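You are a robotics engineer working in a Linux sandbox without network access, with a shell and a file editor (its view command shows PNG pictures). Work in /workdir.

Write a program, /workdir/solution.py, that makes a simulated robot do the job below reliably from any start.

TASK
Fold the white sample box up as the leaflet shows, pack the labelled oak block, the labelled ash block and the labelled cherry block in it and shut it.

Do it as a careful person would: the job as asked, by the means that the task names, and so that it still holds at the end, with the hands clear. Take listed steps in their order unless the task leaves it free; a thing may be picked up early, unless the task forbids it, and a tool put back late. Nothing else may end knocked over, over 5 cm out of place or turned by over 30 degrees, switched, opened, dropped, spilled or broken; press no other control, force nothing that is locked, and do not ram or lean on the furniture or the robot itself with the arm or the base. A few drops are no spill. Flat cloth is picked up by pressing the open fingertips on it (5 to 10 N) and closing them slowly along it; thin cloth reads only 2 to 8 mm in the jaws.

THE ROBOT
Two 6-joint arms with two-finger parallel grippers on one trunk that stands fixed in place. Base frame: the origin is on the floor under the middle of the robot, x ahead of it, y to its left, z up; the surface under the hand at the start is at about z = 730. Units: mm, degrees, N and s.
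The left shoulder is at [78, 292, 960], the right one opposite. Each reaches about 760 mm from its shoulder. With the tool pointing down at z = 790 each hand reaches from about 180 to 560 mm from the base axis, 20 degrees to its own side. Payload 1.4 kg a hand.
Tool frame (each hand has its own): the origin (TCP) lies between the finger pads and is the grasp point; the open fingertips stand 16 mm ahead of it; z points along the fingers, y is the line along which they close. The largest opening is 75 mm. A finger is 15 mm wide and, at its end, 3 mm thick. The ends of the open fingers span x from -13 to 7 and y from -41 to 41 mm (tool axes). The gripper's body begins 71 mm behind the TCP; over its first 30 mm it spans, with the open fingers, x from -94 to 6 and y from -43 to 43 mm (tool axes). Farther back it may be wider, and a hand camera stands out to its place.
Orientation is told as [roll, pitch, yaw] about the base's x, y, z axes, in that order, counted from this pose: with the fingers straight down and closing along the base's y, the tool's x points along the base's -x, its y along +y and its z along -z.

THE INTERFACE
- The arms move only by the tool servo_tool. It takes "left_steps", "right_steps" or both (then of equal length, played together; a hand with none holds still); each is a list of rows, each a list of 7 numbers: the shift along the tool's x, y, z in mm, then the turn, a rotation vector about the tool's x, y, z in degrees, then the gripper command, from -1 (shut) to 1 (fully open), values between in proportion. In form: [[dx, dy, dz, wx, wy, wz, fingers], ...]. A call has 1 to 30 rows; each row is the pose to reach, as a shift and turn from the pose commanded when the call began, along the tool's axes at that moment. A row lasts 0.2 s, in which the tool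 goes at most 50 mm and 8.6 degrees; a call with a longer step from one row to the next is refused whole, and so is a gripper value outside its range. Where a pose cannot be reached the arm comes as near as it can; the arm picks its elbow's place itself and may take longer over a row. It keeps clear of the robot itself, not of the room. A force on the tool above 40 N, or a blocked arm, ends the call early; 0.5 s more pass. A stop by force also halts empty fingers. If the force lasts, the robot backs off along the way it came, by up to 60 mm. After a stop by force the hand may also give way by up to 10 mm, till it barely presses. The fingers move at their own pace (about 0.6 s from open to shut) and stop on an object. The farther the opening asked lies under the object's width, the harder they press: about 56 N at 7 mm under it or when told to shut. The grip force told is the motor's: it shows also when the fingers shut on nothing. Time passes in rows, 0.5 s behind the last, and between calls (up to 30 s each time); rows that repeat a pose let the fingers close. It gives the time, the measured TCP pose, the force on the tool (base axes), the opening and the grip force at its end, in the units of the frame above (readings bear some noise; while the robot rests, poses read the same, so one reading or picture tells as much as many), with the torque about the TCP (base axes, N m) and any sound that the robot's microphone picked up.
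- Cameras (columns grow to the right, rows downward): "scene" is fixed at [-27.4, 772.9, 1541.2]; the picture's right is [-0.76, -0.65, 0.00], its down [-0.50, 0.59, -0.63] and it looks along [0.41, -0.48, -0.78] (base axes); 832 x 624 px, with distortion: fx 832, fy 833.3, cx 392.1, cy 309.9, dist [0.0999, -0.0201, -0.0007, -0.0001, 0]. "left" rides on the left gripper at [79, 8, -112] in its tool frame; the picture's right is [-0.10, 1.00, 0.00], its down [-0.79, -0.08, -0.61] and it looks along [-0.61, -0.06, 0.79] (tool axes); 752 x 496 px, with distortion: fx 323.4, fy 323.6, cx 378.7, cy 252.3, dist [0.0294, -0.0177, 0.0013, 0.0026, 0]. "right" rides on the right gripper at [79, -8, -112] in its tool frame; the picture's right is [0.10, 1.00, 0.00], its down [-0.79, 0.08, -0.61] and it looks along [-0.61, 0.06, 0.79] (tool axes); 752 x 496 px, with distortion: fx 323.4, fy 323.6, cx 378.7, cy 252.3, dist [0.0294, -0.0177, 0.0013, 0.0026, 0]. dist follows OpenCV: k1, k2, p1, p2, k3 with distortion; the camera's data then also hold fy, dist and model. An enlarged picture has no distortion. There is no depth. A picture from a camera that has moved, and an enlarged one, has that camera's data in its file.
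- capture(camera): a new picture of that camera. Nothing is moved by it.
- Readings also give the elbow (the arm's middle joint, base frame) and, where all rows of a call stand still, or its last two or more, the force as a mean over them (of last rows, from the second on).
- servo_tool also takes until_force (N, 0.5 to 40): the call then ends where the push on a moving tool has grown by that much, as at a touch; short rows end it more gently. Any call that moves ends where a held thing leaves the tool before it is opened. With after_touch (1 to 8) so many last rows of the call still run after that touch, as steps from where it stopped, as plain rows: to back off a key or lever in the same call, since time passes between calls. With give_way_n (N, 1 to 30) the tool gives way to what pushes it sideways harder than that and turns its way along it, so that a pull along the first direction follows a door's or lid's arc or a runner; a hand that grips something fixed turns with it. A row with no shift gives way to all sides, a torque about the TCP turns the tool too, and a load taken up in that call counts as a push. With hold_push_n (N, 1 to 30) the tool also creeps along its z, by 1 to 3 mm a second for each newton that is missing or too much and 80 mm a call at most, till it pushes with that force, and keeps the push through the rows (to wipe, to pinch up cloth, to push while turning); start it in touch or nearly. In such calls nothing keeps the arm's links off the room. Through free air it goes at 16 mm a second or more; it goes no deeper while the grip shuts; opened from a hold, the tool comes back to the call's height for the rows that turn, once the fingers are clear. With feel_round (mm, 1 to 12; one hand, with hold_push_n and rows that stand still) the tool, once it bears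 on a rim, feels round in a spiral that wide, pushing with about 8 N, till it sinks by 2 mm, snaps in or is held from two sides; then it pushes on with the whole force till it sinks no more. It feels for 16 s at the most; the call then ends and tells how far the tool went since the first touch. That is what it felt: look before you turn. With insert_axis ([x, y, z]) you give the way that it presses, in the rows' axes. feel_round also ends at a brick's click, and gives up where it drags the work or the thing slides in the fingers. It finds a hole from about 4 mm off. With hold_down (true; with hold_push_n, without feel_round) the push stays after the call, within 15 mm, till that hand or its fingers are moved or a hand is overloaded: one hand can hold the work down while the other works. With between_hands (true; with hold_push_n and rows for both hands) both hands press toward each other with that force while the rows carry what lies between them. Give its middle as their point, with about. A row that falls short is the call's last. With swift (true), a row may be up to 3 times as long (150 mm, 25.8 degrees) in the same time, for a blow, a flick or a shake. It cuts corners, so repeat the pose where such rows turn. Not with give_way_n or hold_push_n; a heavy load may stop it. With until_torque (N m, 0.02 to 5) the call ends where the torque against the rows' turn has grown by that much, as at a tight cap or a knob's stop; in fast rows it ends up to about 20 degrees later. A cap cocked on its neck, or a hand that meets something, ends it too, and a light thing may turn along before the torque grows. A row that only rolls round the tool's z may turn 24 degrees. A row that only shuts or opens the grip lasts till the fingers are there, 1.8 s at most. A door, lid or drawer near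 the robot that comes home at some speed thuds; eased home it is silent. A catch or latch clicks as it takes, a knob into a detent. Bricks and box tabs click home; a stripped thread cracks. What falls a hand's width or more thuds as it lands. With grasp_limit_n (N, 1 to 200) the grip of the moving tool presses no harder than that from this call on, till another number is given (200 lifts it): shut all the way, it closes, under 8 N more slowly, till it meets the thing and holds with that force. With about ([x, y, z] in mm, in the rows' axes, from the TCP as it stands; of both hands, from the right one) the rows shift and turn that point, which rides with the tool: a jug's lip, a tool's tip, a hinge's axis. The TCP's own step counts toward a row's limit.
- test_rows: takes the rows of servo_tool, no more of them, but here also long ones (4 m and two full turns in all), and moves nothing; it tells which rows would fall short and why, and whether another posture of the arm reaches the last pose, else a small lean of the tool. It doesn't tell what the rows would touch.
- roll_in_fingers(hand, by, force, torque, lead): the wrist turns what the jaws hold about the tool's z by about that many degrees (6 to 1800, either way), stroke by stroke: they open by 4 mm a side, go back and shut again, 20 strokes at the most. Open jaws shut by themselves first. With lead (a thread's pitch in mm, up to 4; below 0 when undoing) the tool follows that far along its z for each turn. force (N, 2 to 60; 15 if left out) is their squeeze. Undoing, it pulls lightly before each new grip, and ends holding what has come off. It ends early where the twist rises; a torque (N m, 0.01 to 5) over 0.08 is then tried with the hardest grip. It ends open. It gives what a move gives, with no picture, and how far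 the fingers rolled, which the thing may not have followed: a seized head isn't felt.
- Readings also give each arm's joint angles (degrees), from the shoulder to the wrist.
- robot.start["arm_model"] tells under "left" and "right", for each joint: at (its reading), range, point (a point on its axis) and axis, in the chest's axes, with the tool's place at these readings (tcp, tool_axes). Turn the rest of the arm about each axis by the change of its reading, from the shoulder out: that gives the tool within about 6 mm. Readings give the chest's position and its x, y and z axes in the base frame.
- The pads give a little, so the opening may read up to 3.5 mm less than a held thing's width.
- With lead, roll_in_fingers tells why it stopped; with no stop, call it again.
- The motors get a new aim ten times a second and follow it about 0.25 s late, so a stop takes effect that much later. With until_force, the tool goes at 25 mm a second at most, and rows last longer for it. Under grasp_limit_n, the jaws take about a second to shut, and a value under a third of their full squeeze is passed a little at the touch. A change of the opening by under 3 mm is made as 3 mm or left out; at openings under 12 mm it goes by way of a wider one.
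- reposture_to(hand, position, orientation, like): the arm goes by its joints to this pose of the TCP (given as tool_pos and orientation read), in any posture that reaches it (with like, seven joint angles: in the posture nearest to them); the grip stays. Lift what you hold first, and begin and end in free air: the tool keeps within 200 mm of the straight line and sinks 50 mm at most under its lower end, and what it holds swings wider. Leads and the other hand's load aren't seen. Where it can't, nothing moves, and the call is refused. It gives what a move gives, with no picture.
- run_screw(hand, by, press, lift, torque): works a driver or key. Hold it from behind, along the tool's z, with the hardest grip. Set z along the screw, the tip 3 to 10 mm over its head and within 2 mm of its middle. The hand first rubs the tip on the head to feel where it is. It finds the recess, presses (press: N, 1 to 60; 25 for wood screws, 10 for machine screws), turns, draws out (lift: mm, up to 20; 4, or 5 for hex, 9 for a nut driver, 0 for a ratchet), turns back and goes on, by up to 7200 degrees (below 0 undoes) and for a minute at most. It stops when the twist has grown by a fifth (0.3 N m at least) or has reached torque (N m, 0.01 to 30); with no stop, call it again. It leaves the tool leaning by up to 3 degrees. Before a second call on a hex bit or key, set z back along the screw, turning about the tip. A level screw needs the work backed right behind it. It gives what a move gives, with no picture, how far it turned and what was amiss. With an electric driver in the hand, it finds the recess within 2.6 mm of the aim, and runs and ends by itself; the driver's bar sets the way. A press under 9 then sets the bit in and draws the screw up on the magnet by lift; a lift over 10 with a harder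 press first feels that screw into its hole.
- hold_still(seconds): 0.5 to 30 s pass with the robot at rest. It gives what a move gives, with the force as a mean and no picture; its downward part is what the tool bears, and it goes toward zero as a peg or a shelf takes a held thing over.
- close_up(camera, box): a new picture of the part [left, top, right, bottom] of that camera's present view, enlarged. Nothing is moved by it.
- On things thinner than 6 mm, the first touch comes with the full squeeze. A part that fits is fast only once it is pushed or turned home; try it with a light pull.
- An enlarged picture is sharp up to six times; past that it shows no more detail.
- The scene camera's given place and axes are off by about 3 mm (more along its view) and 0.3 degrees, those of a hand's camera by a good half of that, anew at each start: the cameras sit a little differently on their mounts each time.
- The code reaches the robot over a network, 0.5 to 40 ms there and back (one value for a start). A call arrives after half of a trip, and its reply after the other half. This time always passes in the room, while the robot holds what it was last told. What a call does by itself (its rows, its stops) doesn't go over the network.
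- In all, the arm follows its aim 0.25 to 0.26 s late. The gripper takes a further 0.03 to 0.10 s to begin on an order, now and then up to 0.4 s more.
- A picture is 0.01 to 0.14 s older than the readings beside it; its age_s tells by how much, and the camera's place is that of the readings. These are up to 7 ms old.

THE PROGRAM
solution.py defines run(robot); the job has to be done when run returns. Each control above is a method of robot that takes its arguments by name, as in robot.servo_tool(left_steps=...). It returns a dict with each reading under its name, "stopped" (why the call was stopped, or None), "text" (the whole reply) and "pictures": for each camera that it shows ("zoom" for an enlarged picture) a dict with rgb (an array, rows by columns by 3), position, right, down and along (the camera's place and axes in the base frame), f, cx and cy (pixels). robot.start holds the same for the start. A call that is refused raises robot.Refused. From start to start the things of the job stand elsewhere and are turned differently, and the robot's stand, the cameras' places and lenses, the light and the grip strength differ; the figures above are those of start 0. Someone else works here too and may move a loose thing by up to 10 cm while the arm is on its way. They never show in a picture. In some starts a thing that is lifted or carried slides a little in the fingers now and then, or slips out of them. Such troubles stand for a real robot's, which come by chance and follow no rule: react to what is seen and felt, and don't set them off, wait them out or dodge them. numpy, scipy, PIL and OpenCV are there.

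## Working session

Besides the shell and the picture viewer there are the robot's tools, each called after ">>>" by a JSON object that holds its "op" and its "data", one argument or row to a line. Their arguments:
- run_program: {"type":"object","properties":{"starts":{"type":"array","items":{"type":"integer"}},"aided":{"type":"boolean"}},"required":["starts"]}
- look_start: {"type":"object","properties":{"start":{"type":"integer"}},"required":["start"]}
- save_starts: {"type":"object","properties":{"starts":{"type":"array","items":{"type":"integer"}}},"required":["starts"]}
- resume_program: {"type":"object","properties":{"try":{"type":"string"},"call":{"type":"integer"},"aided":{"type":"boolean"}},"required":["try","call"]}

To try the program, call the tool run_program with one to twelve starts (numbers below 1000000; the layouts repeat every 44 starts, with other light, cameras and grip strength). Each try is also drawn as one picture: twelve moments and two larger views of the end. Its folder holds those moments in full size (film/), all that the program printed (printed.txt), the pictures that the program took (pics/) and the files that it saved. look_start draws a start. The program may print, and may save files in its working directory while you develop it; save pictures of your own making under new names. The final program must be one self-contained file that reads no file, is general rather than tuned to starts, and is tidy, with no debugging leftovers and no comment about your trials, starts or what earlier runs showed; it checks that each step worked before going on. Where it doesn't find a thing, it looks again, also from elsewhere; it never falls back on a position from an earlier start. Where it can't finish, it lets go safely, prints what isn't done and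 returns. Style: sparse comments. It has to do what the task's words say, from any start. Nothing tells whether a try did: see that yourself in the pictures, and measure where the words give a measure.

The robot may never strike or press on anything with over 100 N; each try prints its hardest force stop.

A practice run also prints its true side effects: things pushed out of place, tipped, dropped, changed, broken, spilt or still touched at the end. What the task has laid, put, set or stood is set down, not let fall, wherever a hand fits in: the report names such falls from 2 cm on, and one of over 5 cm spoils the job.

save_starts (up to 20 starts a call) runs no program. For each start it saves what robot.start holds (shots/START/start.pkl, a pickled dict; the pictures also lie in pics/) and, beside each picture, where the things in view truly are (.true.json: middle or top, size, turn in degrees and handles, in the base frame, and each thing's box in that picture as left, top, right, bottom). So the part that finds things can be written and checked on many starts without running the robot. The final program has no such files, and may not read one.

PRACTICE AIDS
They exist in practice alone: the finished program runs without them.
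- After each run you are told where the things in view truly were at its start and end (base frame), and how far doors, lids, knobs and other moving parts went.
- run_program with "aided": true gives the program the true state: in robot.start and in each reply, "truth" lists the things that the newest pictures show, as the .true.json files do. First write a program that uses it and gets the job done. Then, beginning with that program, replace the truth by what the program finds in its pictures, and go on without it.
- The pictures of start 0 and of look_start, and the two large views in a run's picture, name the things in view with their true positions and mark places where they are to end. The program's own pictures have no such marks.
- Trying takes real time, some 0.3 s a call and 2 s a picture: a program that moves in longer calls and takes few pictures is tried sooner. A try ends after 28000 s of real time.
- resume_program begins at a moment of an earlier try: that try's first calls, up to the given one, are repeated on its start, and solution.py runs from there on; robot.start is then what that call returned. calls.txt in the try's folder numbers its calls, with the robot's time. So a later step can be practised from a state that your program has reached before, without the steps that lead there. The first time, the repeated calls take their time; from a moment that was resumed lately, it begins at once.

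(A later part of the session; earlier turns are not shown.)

```bash
cd /workdir; cat src/fold.py
```

```text
# ---------------------------------------------------------------- folding

# name: the crease's middle, the way out, the flap's width, and how far along the crease a hand may work
FLAPS = {'side+': ((96.5, 0), (1, 0), 47.0, 60), 'side-': ((-96.5, 0), (-1, 0), 47.0, 60),
         'wing+': ((92.2, 230), (1, 0), 39.5, 30), 'wing-': ((-92.2, 230), (-1, 0), 39.5, 30),
         'tuck': ((0, 297.2), (0, 1), 39.1, 50),
         'front': ((0, -86.5), (0, -1), 99.5, 15), 'inner': ((0, -141.4), (0, -1), 44.6, 15)}


class Flap(Work):
    """Jaws across a crease whose flap lies on the table, the outer pad on the flap."""

    def __init__(self, cell, arm, name, shift, flip, lean, tilt):
        super().__init__(cell, arm, shift, flip, lean, tilt)
        crease, out, self.length, _ = FLAPS[name]
        self.name, self.out, self.lean, self.tilt = name, vec(*out, 0), lean, tilt
        self.axis = np.cross(UP, self.out)
        self.crease = vec(*crease, 0) + shift * self.axis
        self.R = leaning(np.degrees(np.arctan2(out[1], out[0])) + 90 * flip, lean)
        self.outer = np.sign(self.out @ self.R[:, 1])
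        self.cost = abs(lean) / 3 + abs(shift) / 25

    @classmethod
    def ways(cls, cell, name, leans=(0,), tilts=(0,), span=None):
        span = span or FLAPS[name][3]
        return [cls(cell, arm, name, shift, flip, lean, tilt) for arm in cell.arms.values()
                for shift in np.linspace(-span, span, 5 if span > 30 else 3) for flip in (1, -1) for lean in leans for tilt in tilts]

    def aim(self, reach, height, tilt, width, push=0.0, lift=0.0, finger=1):
        """The outer (or inner) fingertip `reach` beyond the crease, the tool leaning outward by `tilt`."""
        at = sole(self.lean) + vec(0, finger * self.outer * width / 2, 0)
        pose = placed(self.crease + self.out * reach + UP * height, rv(self.axis * tilt) @ self.R, at)
        return Aim(pose, UP * lift - self.out * push, at, width)

    def tip(self, finger=1):
        p = self.where(sole(self.lean) + vec(0, finger * self.outer * self.arm.read('opening') / 2, 0)) - self.crease
        return p @ self.out, p[2]

    def off_line(self, spots):
        return np.abs((spots - self.crease) @ self.axis)


class Pinch(Flap):
    """Squeezes the flap's edge against the inner finger's foothold and tips it up, so that it stays ajar."""
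    PRESS, WIDTH, WIDEST, TILT, SHARE = 19.5, 66.0, 75.0, 19.0, 0.85

    def __init__(self, *manner):
        super().__init__(*manner)
        self.ajar, self.level, self.wide = max(0, self.cell.angles[self.name]), 0.0, self.WIDTH + 8
        self.inset = min(self.WIDTH - self.length * cos(self.ajar), 42)

    def straddle(self, inset, tilt, width, press=0.0, share=1.0, opening=None):
        """The inner finger stands `inset` behind the crease and bears that share of the press."""
        aim = self.aim(-inset, CARD, -tilt, width, finger=-1)
        at = aim.at * (1, 2 * share - 1, 1)
        return pressing(aim._replace(at=at, opening=width if opening is None else opening), press)

    def flat(self, width, press, opening=None):
        return self.straddle(self.inset, self.level - np.degrees(CARD / width), width, press, self.SHARE, opening)

    def land(self):
        """Sets one fingertip on the card and the other on the table, and feels how level the jaws are."""
        self.touch(self.straddle(self.inset, -np.degrees(CARD / self.wide), self.wide, share=0.5), 12)
        self.level = np.degrees((self.tip()[1] - self.tip(-1)[1] + CARD) / self.wide)
        self.go(self.flat(self.wide, self.PRESS))

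    def outline(self):
        return [lifted(self.straddle(self.inset, 0, self.wide), 45), self.straddle(self.inset, -3, self.wide, self.PRESS),
                self.straddle(self.inset, self.TILT + 1, self.WIDTH - 5, self.PRESS)]

    def run(self):
        L, ajar, press = self.length, self.ajar, self.PRESS
        self.land()
        self.go(self.flat(self.WIDTH, press, 0), hold=9, grasp_limit_n=12.5)
        told(self, 'shut')  #D
        if self.arm.read('opening') > self.WIDEST:
            self.inset -= self.arm.read('opening') - self.WIDEST + 2
            self.go(self.flat(self.WIDEST - 2, 7, self.WIDEST - 3), hold=4)
            self.go(self.flat(self.WIDEST - 2, press, self.WIDEST - 3))
            told(self, 'slid')  #D
        held, foot, aims, tilt = self.arm.read('opening'), -self.tip(-1)[0], [], 0.0
        for angle in np.arange(ajar + 3, 90, 3):
            reach = held + L * (cos(angle) - cos(ajar)) + 1.5 * (sin(angle) - sin(ajar))
            height = L * sin(angle) - 1.5
            tilt = np.degrees(np.arctan2(height, reach) - np.arcsin(min(1, (L * sin(ajar) + 1.5) / np.hypot(reach, height))))
            aim = self.straddle(foot, self.level + tilt, reach * cos(tilt) + height * sin(tilt), press,
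                                min(1, self.SHARE + (angle - ajar) / 20), 0)
            # A crease sets only with time, and the edge may slip off before the end.
            aims += [aim._replace(force=aim.force - 3 * self.out * min(1, (tilt + 3) / 15))] * (4 if angle > 17 else 1)
            if tilt > self.TILT:
                break
        if held > L - 4:
            self.go(*aims, hold=7)
            told(self, 'top', True)  #D
            self.go(self.straddle(foot + 1, tilt, min(75, self.arm.read('opening') + 10), 8),
                    self.straddle(foot + 1, tilt / 2, self.wide - 2, 5))
        clear = self.straddle(foot + 1, 0, self.wide)
        self.go(pressing(clear, 3), lifted(clear, 6), lifted(self.straddle(foot - 8, 0, self.wide), 55))


class FrontPinch(Pinch):
    """The inner finger has to stand on the narrow wall top, or two creases share the bend and both spring back."""
    WIDTH, WIDEST, TILT = 54.0, 49.0, 33.0


class Nip(Pinch):
    """Shuts the jaws on a flap that is ajar: its edge stays on the outer pad while the hand rises with it."""
    PRESS, OVER, SLANT = 12.0, 110.0, 4.0

    def holding(self, angle, width, press=1.0):
        L, tilt = self.length, min(self.SLANT, 90 - angle)
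        edge = vec(L * cos(angle) + 1.5 * sin(angle), 1.5 + L * sin(angle) - 1.5 * cos(angle))
        aim = self.aim(*(edge - L * sin(self.ajar) * vec(sin(tilt), cos(tilt))), tilt - self.level, width or CARD)
        return pressing(aim._replace(at=aim.at * (1, 0, 1), opening=width), press)

    def outline(self):
        return super().outline()[:2] + [self.holding(self.OVER, 0)]

    def run(self):
        reach, angles = self.length * cos(self.ajar), np.arange(self.ajar, 90 - self.SLANT)
        widths = (self.length * sin(self.ajar) * cos(angles + self.SLANT) + CARD) / sin(angles + self.SLANT)
        self.land()
        self.go(self.flat(self.WIDTH, self.PRESS, self.WIDTH - 1), hold=2, grasp_limit_n=200)
        aims = [self.holding(self.ajar, width, 9) for width in np.linspace(61, reach, int((61 - reach) / 4) + 2)]
        for width in np.linspace(reach, 13, max(2, int((reach - 13) / 3.2) + 1))[1:]:
            angle = np.interp(-width, -widths, angles)
            aims += [self.holding(angle, width, np.interp(angle, (15, 40), (6, 2.5)))] * 2
        self.go(*aims, hold=1)
        self.go(*[self.holding(a, 0) for a in np.linspace(min(angle + 12, 90), 90, 6)], grasp_limit_n=50)
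        self.go(*[self.holding(a, 0) for a in np.linspace(90, self.OVER, 4)], hold=17)
        told(self, 'over', True)  #D
        loose = self.holding(85, 0, 0)._replace(opening=50.0)
        self.go(self.holding(85, 0, 0))
        self.go(loose, loose, lifted(loose, 45), grasp_limit_n=200)


class Hook(Flap):
    """Lays a flap that stands half upright almost flat on its panel, so that it springs back upright."""
    MOMENT, OVER = 200.0, 172.0  # N mm that a crease takes; degrees

    def behind(self, angle, moment=0.0):
        r = self.length - 16
        return self.aim(r * cos(angle) + 1.5 * sin(angle), 1.5 + r * sin(angle) - 1.5 * cos(angle), 5, 30,
                        moment / r * sin(angle), moment / r * cos(angle))

    def strain(self, spots):
        return self.off_line(spots) / 25

    def edge(self, gap):
        angle = self.cell.angles[self.name]
        return self.aim(self.length * cos(angle) + 18 * sin(self.tilt) + gap, self.length * sin(angle) - 18, self.tilt, 60)

    def outline(self):
        return [lifted(self.edge(12), 45), self.edge(12), self.behind(90, 200), self.behind(160, 300)]

    def run(self):
        ajar, over = self.cell.angles[self.name], self.OVER
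        self.stand(self.edge(12), 0)
        self.go(self.edge(0), *[self.behind(angle, self.MOMENT * np.clip((angle - ajar) / (ajar + 15), 0, 1))
                                for angle in np.linspace(max(70, ajar + 10), over - 15, 6)], self.behind(over, 1.4 * self.MOMENT))
        self.cell.wait(5)
        told(self, 'over', True)  #D
        self.go(*[self.behind(a, m) for a, m in zip(np.linspace(over, 80, 5)[1:], self.MOMENT * vec(0.5, 0.2, 0, 0))],
                self.aim(22, self.length - 16, 5, 30), self.aim(22, 75, 5, 30), step=15)


class Tilt(Wall):
    """Bends a side that stands half upright inward, as far as its ears allow."""
    OVER = 144.0

    def outline(self):
        return super().outline() + [self.aim(118), self.aim(self.OVER)]

    def run(self):
        self.take()
        self.go(*[pressing(self.aim(angle), 2) for angle in np.linspace(90, self.OVER, 10)[1:]], hold=2)
        self.cell.wait(5)
        told(self, 'over', True)  #D
        self.go(*map(self.aim, np.linspace(self.OVER, 96, 7)[1:]))
        self.leave()


def chain(front, top, inner, back=0.0):
    """Reach and height of the front wall's top and of a point `back` from the inner wall's edge, and that wall's slope."""
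    slopes = np.cumsum((front, top, inner))
    points = np.cumsum(vec(48.2, 6.7, 44.6 - back)[:, None] * np.c_[cos(slopes), sin(slopes)], 0) + (0, 1.5)
    return points[0], points[2] + 1.5 * vec(sin(slopes[2]), -cos(slopes[2])), slopes[2]


class Raise(Flap):
    """Hooks the front wall up by its far edge, stands it up, and then grasps as deep as the wall top to crease that."""

    def riding(self, front, top, inner, push=0.0, gap=0.0):
        _, edge, slope = chain(front, top, inner)
        tip = edge - np.clip(chain(*self.rest())[1][1], 6, 15) * vec(sin(self.tilt), cos(self.tilt))
        lift = np.clip(min(200, 12 * slope) - push * edge[1], 0, 200) / edge[0] * (push > 0)
        return self.aim(tip[0] + gap, max(tip[1], 0), self.tilt, 30, push, lift)

    def grasped(self, front, top, opening=0.0, load=0.0, depth=54.0):
        _, tip, slope = chain(front, top, 0, depth)
        return self.aim(*tip, 90 - slope, max(opening, 3), load * sin(front), load * cos(front))._replace(opening=opening)

    def strain(self, spots):
        return self.off_line(spots) / 25

    def rest(self):
        return vec(*(max(0, self.cell.angles[name]) for name in family('front')))

    def outline(self):
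        start = self.riding(*self.rest(), gap=11)
        return [lifted(start, 40), start, self.riding(22, 14, 26, 4), self.grasped(44, 18, 14), self.grasped(84, 6, 14, 4.5),
                pressing(self.grasped(28, 74), 4)]

    def run(self):
        rest = self.rest()
        start = self.riding(*rest, gap=11)
        press = 3.0 * (apply(start.pose, start.at)[2] < 2)
        (self.touch if press else self.stand)(start, 2 * press)
        self.go(pressing(self.riding(*rest), press, -2 * self.out), pressing(self.riding(*rest), press, -5.5 * self.out), step=4)
        told(self, 'edge')  #D
        way = (((0, 3, 8), 6), ((1, 6, 11), 6), ((5, 9, 16), 5.5), ((12, 12, 21), 4.5), ((22, 14, 25), 3.7), ((34, 14, 25), 3.2))
        self.go(*[self.riding(*np.maximum(rest, state), push) for state, push in way], step=8)
        told(self, 'up', True)  #D
        self.go(self.grasped(42, 26, 16, 4, 25), self.grasped(44, 18, 14, 4, 48), step=8, ease=True)
        self.arm.grip(0.0, hold=2, grasp_limit_n=50)
        told(self, 'grasp', True)  #D
        if self.arm.read('opening') < 1.2:
            raise Trouble('the front wall is not in the jaws')
        self.follow(*[self.grasped(*state, 0, 4, 46) for state in np.linspace((54, 15), (84, 6), 4)])
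        self.cell.wait(3)
        told(self, 'stood', True)  #D
        self.go(self.grasped(78, 8, 0, 3, 46))
        self.go(self.grasped(78, 8, 14, 2.5, 46), self.grasped(78, 8, 14, 2.5, 55), step=4, hold=1)
        self.arm.grip(0.0, hold=2)
        # A light grip lets the fingertips give way where they reach beyond the crease.
        self.go(self.grasped(70, 16), hold=3, grasp_limit_n=14)
        told(self, 'deep', True)  #D
        self.go(*[pressing(self.grasped(*state), press) for *state, press in np.linspace((60, 28, 2), (28, 74, 4), 8)], hold=14)
        told(self, 'bent', True)  #D
        self.go(self.grasped(44, 42))
        loose = self.grasped(44, 42)._replace(opening=30.0)
        self.go(loose, loose, loose._replace(pose=backed(loose.pose, 70)), grasp_limit_n=200)


class Roll(Flap):
    """The inner fingertip stands the front up and takes the inner wall over and down; then the jaws squeeze it home."""
    MOMENT = 220.0

    def behind(self, front, bend, off=0.0, load=1.0):
        top = min(0.8 * bend, 90)
        end, edge, slope = chain(front, top, bend - top)
        slope = max(slope, 95)
        bite = np.interp(slope, (100, 150, 190), (24, 17, 11))
        tip = edge - bite * vec(cos(slope), sin(slope)) + (2 * max(sin(slope), 0), 0) + off * vec(sin(slope), -cos(slope))
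        if front < 90:
            push, lift = load * self.MOMENT * tip[::-1] / (tip @ tip)
        else:
            push, lift = np.linalg.solve(vec(tip, tip - end)[:, ::-1], self.MOMENT * vec(1.2, np.interp(bend, (55, 80), (0.6, 1))))
        width = max(14, end[0] - tip[0] + np.interp(slope, (110, 150, 190, 212), (0, 24, 24, 12)))
        return self.aim(*tip, np.interp(slope, (130, 200), (self.tilt, 0)), width, push, lift, finger=-1)

    def strain(self, spots):
        return self.off_line(spots) / 12

    def rest(self):
        return self.cell.angles['front'], bend_of(self.cell.angles, 'inner')

    def squeeze(self, width, press=0.0, opening=None, tilt=0.0):
        return pressing(self.aim(1.5, 14, tilt, width), press)._replace(opening=width if opening is None else opening)

    def outline(self):
        start = self.behind(*self.rest(), 14, 0)
        return [lifted(start, 50), start, self.behind(70, 60), self.behind(90, 100), self.squeeze(40, 6), self.squeeze(10, 12)]

    def perform(self, hold, ridge):
        super().perform(hold)
        seated = 5 < self.arm.read('opening') < 11 and self.seat(ridge)
        self.go(self.squeeze(10, 0, 24 if seated else 75), hold=2, grasp_limit_n=200)
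        told(self, 'open', True)  #D
        retreat(self.cell, self.arm, 70)

    def roll(self, front, bend):
        self.go(self.behind(front, bend, 14, 0), step=15, ease=True)
        self.arm.settle()
        self.go(self.behind(front, bend, 0, 0), step=8)
        upright = min(1.3 * bend + 22, 120)
        way = [*np.linspace((front + 6, bend + 10, 0.3), (88, upright, 1), 6), *[(90, a, 1) for a in range(66, 140, 12) if a > upright + 4]]
        self.follow(*[self.behind(front, bend, 0, load) for front, bend, load in way])
        told(self, 'rolled', True)  #D
        self.go(self.aim(-28, 22, 0, 34, 0, -8, finger=-1), self.squeeze(24, 6), self.squeeze(18, 2), step=4, grasp_limit_n=200)

    def run(self):
        self.roll(*self.rest())
        for tilt in (0, 0, -3, 3, -3, 0, -6, 4, -6, 0):
            self.go(self.squeeze(10, -2, 0, tilt), hold=6, grasp_limit_n=200)
            told(self, 'hard')  #D
            if self.tip(-1)[1] > 28:
                self.slide_down(lambda: self.tip(-1)[1] < 21)
            elif self.arm.read('opening') < 11:
                break
        self.go(self.squeeze(10, 2, 0))

    def slide_down(self, done):
        self.go(self.squeeze(10, 2, 0), hold=6, grasp_limit_n=9)
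        for press in (10, 14, 17, 20):
            if not done():
                self.go(self.squeeze(10, press, 0), hold=4, step=2)
        told(self, 'down', True)  #D

    def seat(self, ridge):
        """The other hand presses on the wall top while the pads, under a light grip, drag the tabs into their slots."""
        cell, presser = self.cell, Work(self.cell, self.cell.other(self.arm))
        cell.angles.update(LATCHED)
        presser.arm.opening = ridge.opening
        travel(cell, presser.arm, cell.box @ lifted(ridge, 30).pose)
        presser.sight()
        told(self, 'held', True)  #D
        presser.stand(ridge, -ridge.force[2])
        told(self, 'ridge', True); note('   presser', presser.where(ridge.at), presser.arm.read('force'))  #D
        self.slide_down(lambda: cell.heard.count('click') > 1)
        note('   presser', presser.where(ridge.at), presser.arm.read('force'))  #D
        self.go(self.squeeze(10, 2, 0))
        presser.step_off(ridge, 8)
        retreat(cell, presser.arm, 50)
        return cell.heard.count('click') > 1


class Reroll(Roll):
    """For an inner wall that has stuck half way home."""

    def outline(self):
        return [lifted(self.astride(), 55), self.astride(), self.squeeze(40, 6), self.squeeze(10, 12)]

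    def astride(self):
        return self.aim(14, 14, 0, 66)

    def roll(self, front, bend):
        self.go(self.astride(), step=15, ease=True)
        self.go(self.squeeze(40), self.squeeze(24, 4), self.squeeze(18, 2), step=4, grasp_limit_n=200)


def on_ridge():
    """Shut jaws whose ends lie across the wall top."""
    return Holds([Aim(placed((u, -82.5, 52), rv((0, tilt, 0)) @ leaning(heading, lean)), NONE, TIP, 0.0)
                  for u in (-72, -50, 50, 72) for heading in (-115, -90, -65, 65, 90, 115)
                  for lean in (-10, 0, 10) for tilt in range(-45, 46, 15)], 22.0, slice(-1, None), card_points(LATCHED, ['back']))


class Ear(Work):
    """Grasps an ear from above and turns it round the end of its side wall."""

    def __init__(self, cell, arm, name, flip, lean):
        super().__init__(cell, arm, flip, lean)
        # Where the fingers' broad side faces the crease, it comes up against the side wall.
        self.radius, self.over = (40.0, 165.0) if flip > 0 else (47.0, min(165.0, 162.0 + lean))
        self.name, self.cost = name, abs(lean) / 3 + (165 - self.over) / 2
        self.signs = np.sign(PANELS[name][3][0] + (0,))
        self.R = leaning(90 * flip * self.signs[1], lean)

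    @classmethod
    def ways(cls, cell, name):
        return [cls(cell, arm, name, flip, lean) for arm in cell.arms.values() for flip in (1, -1) for lean in (0, -12, 12, 24)]

    def aim(self, angle, opening):
        grasp = placed(self.signs * (96.5, 83.2 + self.radius, 0) + 25 * UP, self.R)
        turn = about(self.signs * (96.5, 83.2, 0), UP * angle * self.signs[0] * self.signs[1])
        return Aim(turn @ grasp, NONE, TIP, opening)

    def astride(self, height):
        splay = 40 * cos(self.cell.angles[PANELS[self.name][0]])
        return moved(T(p=(self.signs[0] * splay, 0, height)), self.aim(self.cell.angles[self.name], 46))

    def strain(self, spots):
        return 400 / np.linalg.norm(spots - self.signs * (96.5, 83.2, 0), axis=1)

    def outline(self):
        start = self.cell.angles[self.name]
        return [self.astride(45), self.astride(0)] + [self.aim(max(a, start), 3) for a in (55, 110, self.over)]

    def run(self):
        start = self.cell.angles[self.name]
        self.go(self.astride(32), ease=True)
        self.arm.settle()
        self.go(self.astride(0), step=12, ease=True)
        self.go(self.aim(start, 18))
        self.arm.grip(0.0, grasp_limit_n=35)
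        told(self, 'grasp')  #D
        if self.arm.read('opening') < 1.2:
            raise Trouble('the ear is not in the jaws')
        self.go(*[self.aim(a, 0.0) for a in np.linspace(start, self.over, 12)[1:]], hold=22, turn=8)
        told(self, 'over', True)  #D
        self.go(*[self.aim(a, 0.0) for a in np.linspace(self.over, 92, 5)[1:]], turn=8)
        self.go(self.aim(92, 24), self.aim(92, 24), lifted(self.aim(92, 24), 50), step=15)


BASE_SPOTS = [(u, v) for u in (-25, 0, 25) for v in (-45, 0, 45)]
BACK_SPOTS = [(u, v) for u in (-25, 0, 25) for v in (25, 50, 65)]
EAR_SPOTS = BASE_SPOTS + [(-60, -165), (0, -165), (60, -165), (-40, 170), (40, 170)]
LATCHED = {'front': 90.0, 'top': 88.0, 'inner': 92.0, 'front ear+': 90.0, 'front ear-': 90.0, 'side+': 90.0, 'side-': 90.0}


def bend(cell, name, stroke, goal, least):
    """Works at a crease till it rests at the goal, or till some strokes have gained nothing."""
    cell.failures.clear()
    while cell.angles[name] < goal and cell.failures.total() < (8 if cell.angles[name] < least else 2):
        before = cell.angles[name]
        stroke(cell, name)
        if cell.angles[name] < before + 1.5:
            cell.failures[cell.chosen] += 1
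    if cell.angles[name] < least:
        raise Trouble('a flap keeps springing back')


def curling(cell, name):
    return Job(cell, (Pinch if cell.angles[name] < 11 else Nip).ways(cell, name), family(name))


def curl(cell, name):
    perform(cell, curling(cell, name), [name])


def side_stroke(cell, name):
    if cell.angles[name] < 48:
        curl(cell, name)
    else:
        perform(cell, Job(cell, Tilt.ways(cell, name, range(-45, 46, 15)), family(name)), family(name))


def ear_stroke(cell, name):
    moving, sweep = [name, PANELS[name][0]], [{name: a} for a in (0, 60, 100, 150)]
    perform(cell, Job(cell, Ear.ways(cell, name), moving, sweep, standing_on(EAR_SPOTS, 12.0)), moving, 6.0)


def tuck_stroke(cell, name):
    if cell.angles[name] < 44:
        curl(cell, name)
    else:
        perform(cell, Job(cell, Hook.ways(cell, name, (0, -10, 10), (22, 8)), [name], [{name: a} for a in (60, 100, 150)],
                          standing_on(BASE_SPOTS, 18.0)), [name])


def fold_sides(cell):
    for name in sorted(('side+', 'side-'), key=lambda name: -curling(cell, name).rate(cell.box).score):
        bend(cell, name, side_stroke, 76, 68)


def fold_ears(cell):
    for name in ('back ear+', 'front ear+', 'back ear-', 'front ear-'):
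        bend(cell, name, ear_stroke, 80, 62)


def square_sides(cell):
    for name in ('side+', 'side-'):
        if cell.angles[name] < 78:
            perform(cell, Job(cell, Wall.ways(cell, name, (-30, -15, 0, 15, 30)), family(name)), [name], 0.0)


def raise_front(cell):
    def raising():
        return Job(cell, Raise.ways(cell, 'front', (0, -10, 10), (14,)), moving, [{'front': 35, 'top': 16, 'inner': 30}],
                   standing_on(BACK_SPOTS, 14.0))
    moving = family('front')
    cell.failures.clear()
    while cell.failures.total() < 6:
        if sum(cell.angles[name] for name in moving) < 10 + 4 * cell.failures.total():
            perform(cell, Both(Job(cell, FrontPinch.ways(cell, 'inner'), moving), raising()), ['inner'], 8.0)
        if perform(cell, raising(), ['front', 'inner']) and cell.angles['front'] > 18:
            return
        cell.failures[cell.chosen] += 1
    raise Trouble('the front wall keeps springing back')


def roll_front(cell):
    cell.failures.clear()
    cell.heard = ''
    for _ in range(6):
        if cell.angles['front'] < 15:
            raise_front(cell)
        stuck = cell.angles['front'] > 75
        if stuck:
            cell.angles.update(top=50.0, inner=110.0)
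        else:
            square_sides(cell)
        works = (Reroll if stuck else Roll).ways(cell, 'front', (0, -10, 10, -20, 20), (0, 8), 40)
        perform(cell, Job(cell, works, family('front') + ['front ear+', 'front ear-'], [{'front': 85, 'top': 30, 'inner': 60}],
                          standing_on(BACK_SPOTS, 16.0), on_ridge()), ['front', 'inner'])
        if abs(cell.angles['front'] - 90) < 7 and cell.heard.count('click') > 1:
            cell.angles.update(LATCHED)
            cell.locked.update(LATCHED)
            return
        cell.failures[cell.chosen] += 1
    raise Trouble('the tabs stay out of their slots')


def fold_lid_flaps(cell):
    """The wings are left splayed: they hold the lid shut by bearing on the side walls."""
    for name in ('wing+', 'wing-'):
        bend(cell, name, curl, 48, 40)
    bend(cell, 'tuck', tuck_stroke, 93, 86)
```

```bash
cd /workdir; cat src/core.py src/model.py
```

```text
"""Folds the sample box, packs the three blocks in it and shuts it."""
import re
from collections import Counter, namedtuple
from contextlib import suppress
from itertools import product

import cv2
import numpy as np
from scipy.ndimage import map_coordinates
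from scipy.spatial.distance import cdist
from scipy.spatial.transform import Rotation

TABLE = 730.0
UP = np.array([0.0, 0.0, 1.0])
NONE = np.zeros(3)


class Trouble(Exception):
    """A step that could not be done."""


class NoWay(Trouble):
    """No clear way was found."""


# ---------------------------------------------------------------- geometry

def vec(*values):
    return np.array(values, float)


def unit(v):
    return np.asarray(v, float) / np.linalg.norm(v)


def rv(degrees):
    return cv2.Rodrigues(np.radians(np.asarray(degrees, float)))[0]


def turn_of(R):
    w = vec(R[2, 1] - R[1, 2], R[0, 2] - R[2, 0], R[1, 0] - R[0, 1]) / 2
    sine, cosine = np.linalg.norm(w), (np.trace(R) - 1) / 2
    if cosine < -0.99:
        return np.degrees(cv2.Rodrigues(np.ascontiguousarray(R))[0].ravel())
    return np.degrees(w * (np.arctan2(sine, cosine) / sine if sine > 1e-9 else 1.0))


def T(R=np.eye(3), p=NONE):
    M = np.eye(4)
    M[:3, :3] = R
    M[:3, 3] = p
    return M


def inv(M):
    return T(M[:3, :3].T, -M[:3, :3].T @ M[:3, 3])


def apply(M, points):
    return np.asarray(points, float) @ M[:3, :3].T + M[:3, 3]


def about(point, degrees):
    R = rv(degrees)
    return T(R, point - R @ point)


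def squared(R):
    U, _, V = np.linalg.svd(R)
    return U @ V


def blend(A, B, share):
    R = A[:3, :3] @ rv(turn_of(A[:3, :3].T @ B[:3, :3]) * share)
    return T(R, A[:3, 3] + (B[:3, 3] - A[:3, 3]) * share)


def gap(A, B):
    return np.linalg.norm(B[:3, 3] - A[:3, 3]), np.linalg.norm(turn_of(A[:3, :3].T @ B[:3, :3]))


def flat_pose(x, y, yaw, z=TABLE):
    return T(rv([0, 0, yaw]), [x, y, z])


def yaw_of(M):
    return np.degrees(np.arctan2(M[1, 0], M[0, 0]))


def wrap(angle, period=360.0):
    return (angle + period / 2) % period - period / 2


def cos(degrees):
    return np.cos(np.radians(degrees))


def sin(degrees):
    return np.sin(np.radians(degrees))


# ---------------------------------------------------------------- the arms

DOWN = np.diag([-1.0, 1.0, -1.0])
TIP = vec(1.5, 0, 16)
JOINTS = [0, 1, 3, 4, 5, 6]
STIFFNESS = np.radians([80, 80, 80, 10, 10, 10])  # N m per degree
FRICTION = vec(0.25, 1.0, 0.6, 0.5, 0.48, 0.42)  # degrees of lag
GIVE = 0.16  # mm per N that the readings don't show

# A pose of the tool, the force it is to exert at the tool point `at`, and its opening.
Aim = namedtuple('Aim', 'pose force at opening', defaults=(NONE, TIP, None))


def stacked(aims):
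    return Aim(*(np.array(column, float) for column in zip(*aims)))


def moved(frame, aim):
    return aim._replace(pose=frame @ aim.pose, force=aim.force @ frame[:3, :3].T)


def lifted(aim, height):
    return aim._replace(pose=T(p=UP * height) @ aim.pose, force=NONE)


def pressing(aim, press, sideways=NONE):
    return aim._replace(pose=T(p=-UP * GIVE * press) @ aim.pose, force=sideways - press * UP)


def placed(point, R, at=TIP):
    return T(R, np.asarray(point, float) - R @ at)


def leaning(heading, lean):
    """Fingers level with each other, pointing down and by `lean` toward the heading."""
    return rv([0, 0, heading]) @ rv([0, -lean, 0]) @ DOWN


def sole(lean):
    return vec(1.5 + 5.5 * np.clip(lean / 5, -1, 1), 0, 16)


class Kinematics:
    def __init__(self, model, chest):
        self.axes = np.array([unit(a) for a in np.array(model['axis'])[JOINTS]])
        self.points = p = np.array(model['point'])[JOINTS] + chest
        self.zero = np.array(model['at'])[JOINTS]
        self.limits = np.array(model['range'], float)[JOINTS]
        self.tool = T(squared(np.array(model['tool_axes']).T), np.array(model['tcp']) + chest)
        wrist = p[5] + self.axes[5] * ((p[4] - p[5]) @ self.axes[5])
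        self.wrist = apply(inv(self.tool), wrist)
        self.lengths = np.linalg.norm([p[2] - p[1], p[3] - p[2], wrist - p[3]], axis=1)
        self.neck = np.linalg.norm((p[1] - p[0])[:2])
        shapes = self.shape(self.pose(self.zero + np.eye(7, 6, -1)))[0]
        self.signs = np.sign(np.diag(shapes[1:] - shapes[0]))
        self.origin = self.zero - self.signs * shapes[0]

    def chain(self, q):
        """The tool's pose, and each joint's axis and a point on it; q may hold many postures."""
        M, axes, points = np.broadcast_to(np.eye(4), q.shape[:-1] + (4, 4)), [], []
        for axis, point, angle in zip(self.axes, self.points, (q - self.zero).T):
            axes.append(M[..., :3, :3] @ axis)
            points.append(M[..., :3, :3] @ point + M[..., :3, 3])
            K = np.zeros((4, 4))
            K[:3] = np.c_[np.cross(np.eye(3), axis), np.cross(point, axis)]
            M = M @ (np.eye(4) + np.multiply.outer(sin(angle), K) + np.multiply.outer(1 - cos(angle), K @ K))
        return M @ self.tool, np.stack(axes, -2), np.stack(points, -2)

    def pose(self, q):
        return self.chain(q)[0]

    def torques(self, q, force, at):
        M, axes, points = self.chain(q)
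        point = (M[..., :3, :3] @ at[..., None])[..., 0] + M[..., :3, 3]
        return (np.cross(axes, point[..., None, :] - points) * force[..., None, :]).sum(-1) / 1000

    def shape(self, poses):
        """For many poses at once: the links' angles, the reach left, and shoulder, elbow and wrist points."""
        upper, fore, hand = self.lengths
        x, z = poses[:, :3, 0], poses[:, :3, 2]
        wrist = poses[:, :3, :3] @ self.wrist + poses[:, :3, 3]
        heading = np.arctan2(*(wrist - self.points[0])[:, 1::-1].T)
        out = np.c_[np.cos(heading), np.sin(heading), 0 * heading]

        def ray(rise):
            return out * np.cos(rise)[:, None] + UP * np.sin(rise)[:, None]
        shoulder = vec(*self.points[0][:2], self.points[1][2]) + self.neck * out
        pitch = np.arctan2((z * out).sum(1), -z[:, 2]) - np.pi / 2
        knuckle = wrist - hand * ray(pitch)
        d = knuckle - shoulder
        span = np.linalg.norm(d, axis=1)
        rise = np.arctan2(d[:, 2], (d * out).sum(1)) + np.arccos(
            np.clip((upper ** 2 + span ** 2 - fore ** 2) / (2 * upper * span), -1, 1))
        bend = np.arccos(np.clip((span ** 2 - upper ** 2 - fore ** 2) / (2 * upper * fore), -1, 1))
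        across = ray(pitch + np.pi / 2)
        sway = np.arcsin(np.clip((z * np.cross(UP, out)).sum(1), -1, 1))
        roll = np.arctan2((np.cross(x, across) * z).sum(1), -(x * across).sum(1))
        angles = np.degrees(np.c_[heading, rise, bend, rise - bend - pitch, sway, roll])
        return angles, upper + fore - span, (shoulder, shoulder + upper * ray(rise), knuckle, wrist, across)

    def inverse(self, poses):
        """Joint angles for each pose, and the degrees left to the nearest limit."""
        angles, reach, _ = self.shape(poses)
        q = self.origin + self.signs * angles
        slack = np.minimum(q - self.limits[:, 0], self.limits[:, 1] - q).min(1)
        return q, np.minimum(slack, reach / 2 - 1)


class Arm:
    """Plans in true coordinates and makes up for joint offsets, friction and softness."""

    def __init__(self, cell, hand):
        start = cell.robot.start
        self.cell, self.hand = cell, hand
        self.kin = Kinematics(start['arm_model'][hand], vec(0, 0, round(start['chest position'][2])))
        self.offset, self.bias, self.lag = np.zeros(6), vec(0, 0, -0.3, 0, 0, 0), FRICTION.copy()
        self.opening, self.adrift, self.laden = self.read('opening'), False, False
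        self.rest, self.brace, self.floor = vec(-15, -5, 95, 70, 90, 0), None, 0.0
        self.mount = inv(self.kin.pose(self.joints())) @ camera_pose(start['pictures'][hand])
        self.restart()

    def read(self, name):
        return self.cell.reply[f'{self.hand}_{name}']

    def joints(self):
        return np.array(self.read('joint angles'))[JOINTS]

    def read_pose(self):
        roll, pitch, yaw = self.read('orientation')
        return T(rv([0, 0, yaw]) @ rv([0, pitch, 0]) @ rv([roll, 0, 0]) @ DOWN, self.read('tool_pos'))

    def restart(self):
        self.sent, self.q = self.read_pose(), self.joints()
        self.side, self.torque, self.force = np.zeros(6), np.zeros(6), NONE

    def pose(self):
        return self.kin.pose(self.joints() + self.offset)

    def goal(self):
        return self.kin.pose(self.q + self.offset)

    def command(self, q, torque):
        self.side = np.clip(self.side + (q - self.q) / 0.05, -1, 1)
        self.q, self.torque = q, torque
        row = {self: (self.kin.pose(q + self.bias + self.lag * self.side + torque / STIFFNESS), self.opening)}
        if self.brace:
            arm, hold = self.brace
            row.update(arm.command(arm.q, arm.kin.torques(arm.q, hold.force - self.force * (0.5, 0.5, 0), hold.at)))
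        return row

    def solve(self, pose):
        (q,), (slack,) = self.kin.inverse(pose[None])
        if slack < -4:
            raise Trouble('a pose is out of the %s arm\'s reach' % self.hand)
        return q - self.offset

    def row(self, aim):
        q, self.force = self.solve(aim.pose), aim.force
        return self.command(q, self.kin.torques(q, aim.force, aim.at))

    def move(self, *aims, step=30.0, turn=6.0, hold=0, ease=False, **options):
        """Goes through the aims in straight lines."""
        rows = []
        for aim in aims:
            self.solve(aim.pose)
        for aim in aims:
            A, B, torque, force = self.goal() @ T(p=aim.at), aim.pose @ T(p=aim.at), self.torque, self.force
            change = np.abs(self.kin.torques(self.q, aim.force, aim.at) - torque).max()
            count = int(np.ceil(max(*np.divide(gap(A, B), (step, turn)), change / 0.7, 1.0) - 0.01))
            self.opening = self.opening if aim.opening is None else aim.opening
            shares = np.arange(1, count + 1) / count
            if ease and aim is aims[-1]:
                shares = np.r_[shares[:-1], 1 - vec(0.45, 0.15, 0.03, 0) / count]
            for share in shares:
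                q = self.kin.inverse((blend(A, B, share) @ T(p=-aim.at))[None])[0][0] - self.offset
                self.force = force + share * (aim.force - force)
                rows.append(self.command(q, torque + share * (self.kin.torques(q, aim.force, aim.at) - torque)))
        self.send(rows + rows[-1:] * hold, **options)

    def follow(self, aims, limit=8.0, gain=0.7, **options):
        """Goes from aim to aim against a load, adding what force it takes to stay on the way."""
        extra = NONE
        for aim in aims:
            self.move(aim._replace(force=aim.force + extra), **options)
            levers = self.kin.torques(self.q, np.eye(3), aim.at)
            give = levers / STIFFNESS @ levers.T * np.radians(1000) + GIVE * np.eye(3)
            extra = extra + gain * np.linalg.solve(give, apply(aim.pose, aim.at) - apply(self.pose(), aim.at))
            extra = extra * min(1, limit / np.linalg.norm(extra))

    def swing(self, *stops, pace=7.0):
        rows = []
        for q in stops:
            start = self.q
            count = int(np.ceil(max(np.abs((q - start) / [0.8, 0.8, 1, 1, 1, 1.2]).max() / pace, 1)))
            rows += [self.command(start + (q - start) * (i + 1) / count, np.zeros(6)) for i in range(count)]
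        self.send(rows, grasp_limit_n=200)

    def grip(self, opening, hold=0, **options):
        self.opening = opening
        self.send([self.command(self.q, self.torque)] * (1 + hold), **options)

    def settle(self, within=1.5):
        """In free air, corrects what the readings say is left of the way."""
        for _ in range(2):
            shift, turn = gap(self.pose() @ T(p=TIP), self.goal() @ T(p=TIP))
            if shift < within and turn < 0.4 * within:
                return
            error = np.clip(self.q - self.joints(), -1.2, 1.2)
            before = self.bias + self.lag * self.side
            self.side = np.where(np.abs(error) > 0.25, np.sign(error), self.side)
            self.bias = np.clip(self.bias + 0.5 * error, -1.2, 1.2)
            after = self.bias + self.lag * self.side
            self.send([{self: (self.kin.pose(self.q + before + (after - before) * share), self.opening)}
                       for share in (0.55, 0.8, 0.93, 1.0)])

    def send(self, rows, **options):
        """Each row tells the pose to command and the opening, for this arm and for one that braces it."""
        arms, again = list(rows[0]), 0
        while rows:
            steps, last = [], {arm: arm.sent for arm in arms}
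            for row in rows:
                count = int(max(max(np.divide(gap(last[arm], row[arm][0]), (49.0, 8.4))) for arm in arms)) + 1
                steps += [{arm: (blend(last[arm], row[arm][0], (i + 1) / count), row[arm][1]) for arm in arms}
                          for i in range(count)]
                last = {arm: row[arm][0] for arm in arms}
            tables, rows = {}, steps[30:]
            for arm in arms:
                back, table = inv(arm.sent), tables.setdefault(arm.hand + '_steps', [])
                for arm.sent, opening in (step[arm] for step in steps[:30]):
                    D = back @ arm.sent
                    table.append([float(x) for x in (*D[:3, 3], *turn_of(D[:3, :3]), np.clip(opening / 37.5 - 1, -1, 1))])
            reply = self.cell.order('servo_tool', **tables, **options)
            short = [float(mm) + 4 * float(degrees)
                     for mm, degrees in re.findall(r'short by ([\d.]+) mm and ([\d.]+) degrees', reply['text'])]
            for arm in arms:
                arm.adrift |= bool(short or reply['stopped'])
            # A pad that merely comes off the card stops the call too.
            parted = re.search(r'row (\d+).*left the tool', reply['stopped'] or '')
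            if parted and not self.laden and again < 4:
                rows, again = steps[max(int(parted.group(1)) - 2, 0):], again + 1
                for arm in arms:
                    arm.sent = arm.read_pose()
            elif reply['stopped'] or max(short, default=0) > 12 or 'would meet' in reply['text']:
                for arm in arms:
                    arm.restart()
                raise Trouble('the %s arm was stopped' % self.hand)

    def anchor(self):
        """In free air after a stop: commands a known pose, from which the rows count again."""
        R = self.sent[:3, :3] @ DOWN
        angles = np.degrees([np.arctan2(R[2, 1], R[2, 2]), -np.arcsin(R[2, 0]), np.arctan2(R[1, 0], R[0, 0])])
        with suppress(self.cell.robot.Refused):
            self.cell.order('reposture_to', hand=self.hand, position=self.sent[:3, 3].tolist(), orientation=angles.tolist(),
                            like=list(self.read('joint angles')))
            self.adrift = False

# ---------------------------------------------------------------- the blank
# Box axes: u across the box, v from its front toward the lid, w up from the table.

CARD = 3.0


def mirrored(points):
    return points + [(-u, v) for u, v in points[::-1]]


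def make_panels():
    """name: (parent, point on the crease, crease axis, outline, outline edges that are creases)"""
    panels = {
        'base': (None, None, None, mirrored([(96.5, -86.5), (96.5, 86.5)]), range(4)),
        'front': ('base', (0, -86.5), (-1, 0), mirrored([(97.5, -134.7), (97.5, -86.5)]), (1, 3)),
        'top': ('front', (0, -134.7), (-1, 0), mirrored([(93.2, -141.4), (93.2, -134.7)]), (1, 3)),
        'inner': ('top', (0, -141.4), (-1, 0),
                  mirrored([(35.0, -186.0), (37.0, -189.2), (68.2, -189.2), (70.2, -186.0), (90.3, -186.0),
                            (93.0, -141.4)]), (5,)),
        'back': ('base', (0, 86.5), (1, 0), mirrored([(96.2, 86.5), (96.2, 134.7)]), (1, 3)),
        'lid': ('back', (0, 134.7), (1, 0), mirrored([(92.2, 134.7), (92.2, 297.2)]), range(4)),
        'tuck': ('lid', (0, 297.2), (1, 0), mirrored([(86.7, 297.2), (75.3, 336.3)]), (3,)),
    }
    for tag, s in (('+', 1), ('-', -1)):
        def half(points):
            return [(s * u, v) for u, v in points]
        panels['side' + tag] = ('base', (s * 96.5, 0), (0, -s),
                                half([(96.5, -83.2), (143.5, -83.2), (143.5, 83.2), (96.5, 83.2)]), (0, 2, 3))
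        panels['front ear' + tag] = ('side' + tag, (0, -83.2), (-1, 0),
                                     half([(99.6, -83.2), (99.6, -142.2), (131.8, -142.2), (141.8, -122.0),
                                           (141.8, -83.2)]), (4,))
        panels['back ear' + tag] = ('side' + tag, (0, 83.2), (1, 0),
                                    half([(99.6, 83.2), (99.6, 138.3), (132.0, 138.3), (141.8, 118.3),
                                          (141.8, 83.2)]), (4,))
        panels['wing' + tag] = ('lid', (s * 92.2, 0), (0, -s),
                                half([(92.2, 140.7), (99.5, 142.0), (107.0, 147.3), (115.3, 156.5),
                                      (123.5, 169.3), (131.7, 185.3), (131.7, 274.5), (92.2, 290.2)]), (7,))
    return panels


PANELS = make_panels()
CREASES = [name for name in PANELS if name != 'base']
SLOTS = [[(s * 34.4, -77.2), (s * 70.8, -77.2), (s * 70.8, -81.7), (s * 34.4, -81.7)] for s in (1, -1)]


def family(name):
    return [name] + [kin for child in CREASES if PANELS[child][0] == name for kin in family(child)]


def panel_frames(angles):
    """For each panel, the motion that takes its place in the flat blank to its folded place."""
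    frames = {'base': np.eye(4)}
    for name in CREASES:
        parent, point, axis = PANELS[name][:3]
        p = np.array([*point, CARD / 2])
        R = rv(np.array([*axis, 0.0]) * angles.get(name, 0.0))
        frames[name] = frames[parent] @ T(R, p - R @ p)
    return frames


def face_samples(spacing=12.0):
    samples = {}
    for name, panel in PANELS.items():
        outline = np.array(panel[3], np.float32)
        low, high = outline.min(0), outline.max(0)
        u, v = (np.linspace(a, b, int((b - a) / spacing) + 2) for a, b in zip(low, high))
        samples[name] = np.array([(x, y, CARD / 2) for x in u for y in v
                                  if cv2.pointPolygonTest(outline, (float(x), float(y)), True) > -2])
    return samples


FACE_POINTS = face_samples()


def card_points(angles, names=PANELS, above=8.0):
    """Points of the panels that stand up from the table, in box axes."""
    frames = panel_frames(angles)
    points = np.concatenate([apply(frames[name], FACE_POINTS[name]) for name in names])
    return np.r_[points[points[:, 2] > above], [(0, 0, -500)]]
```

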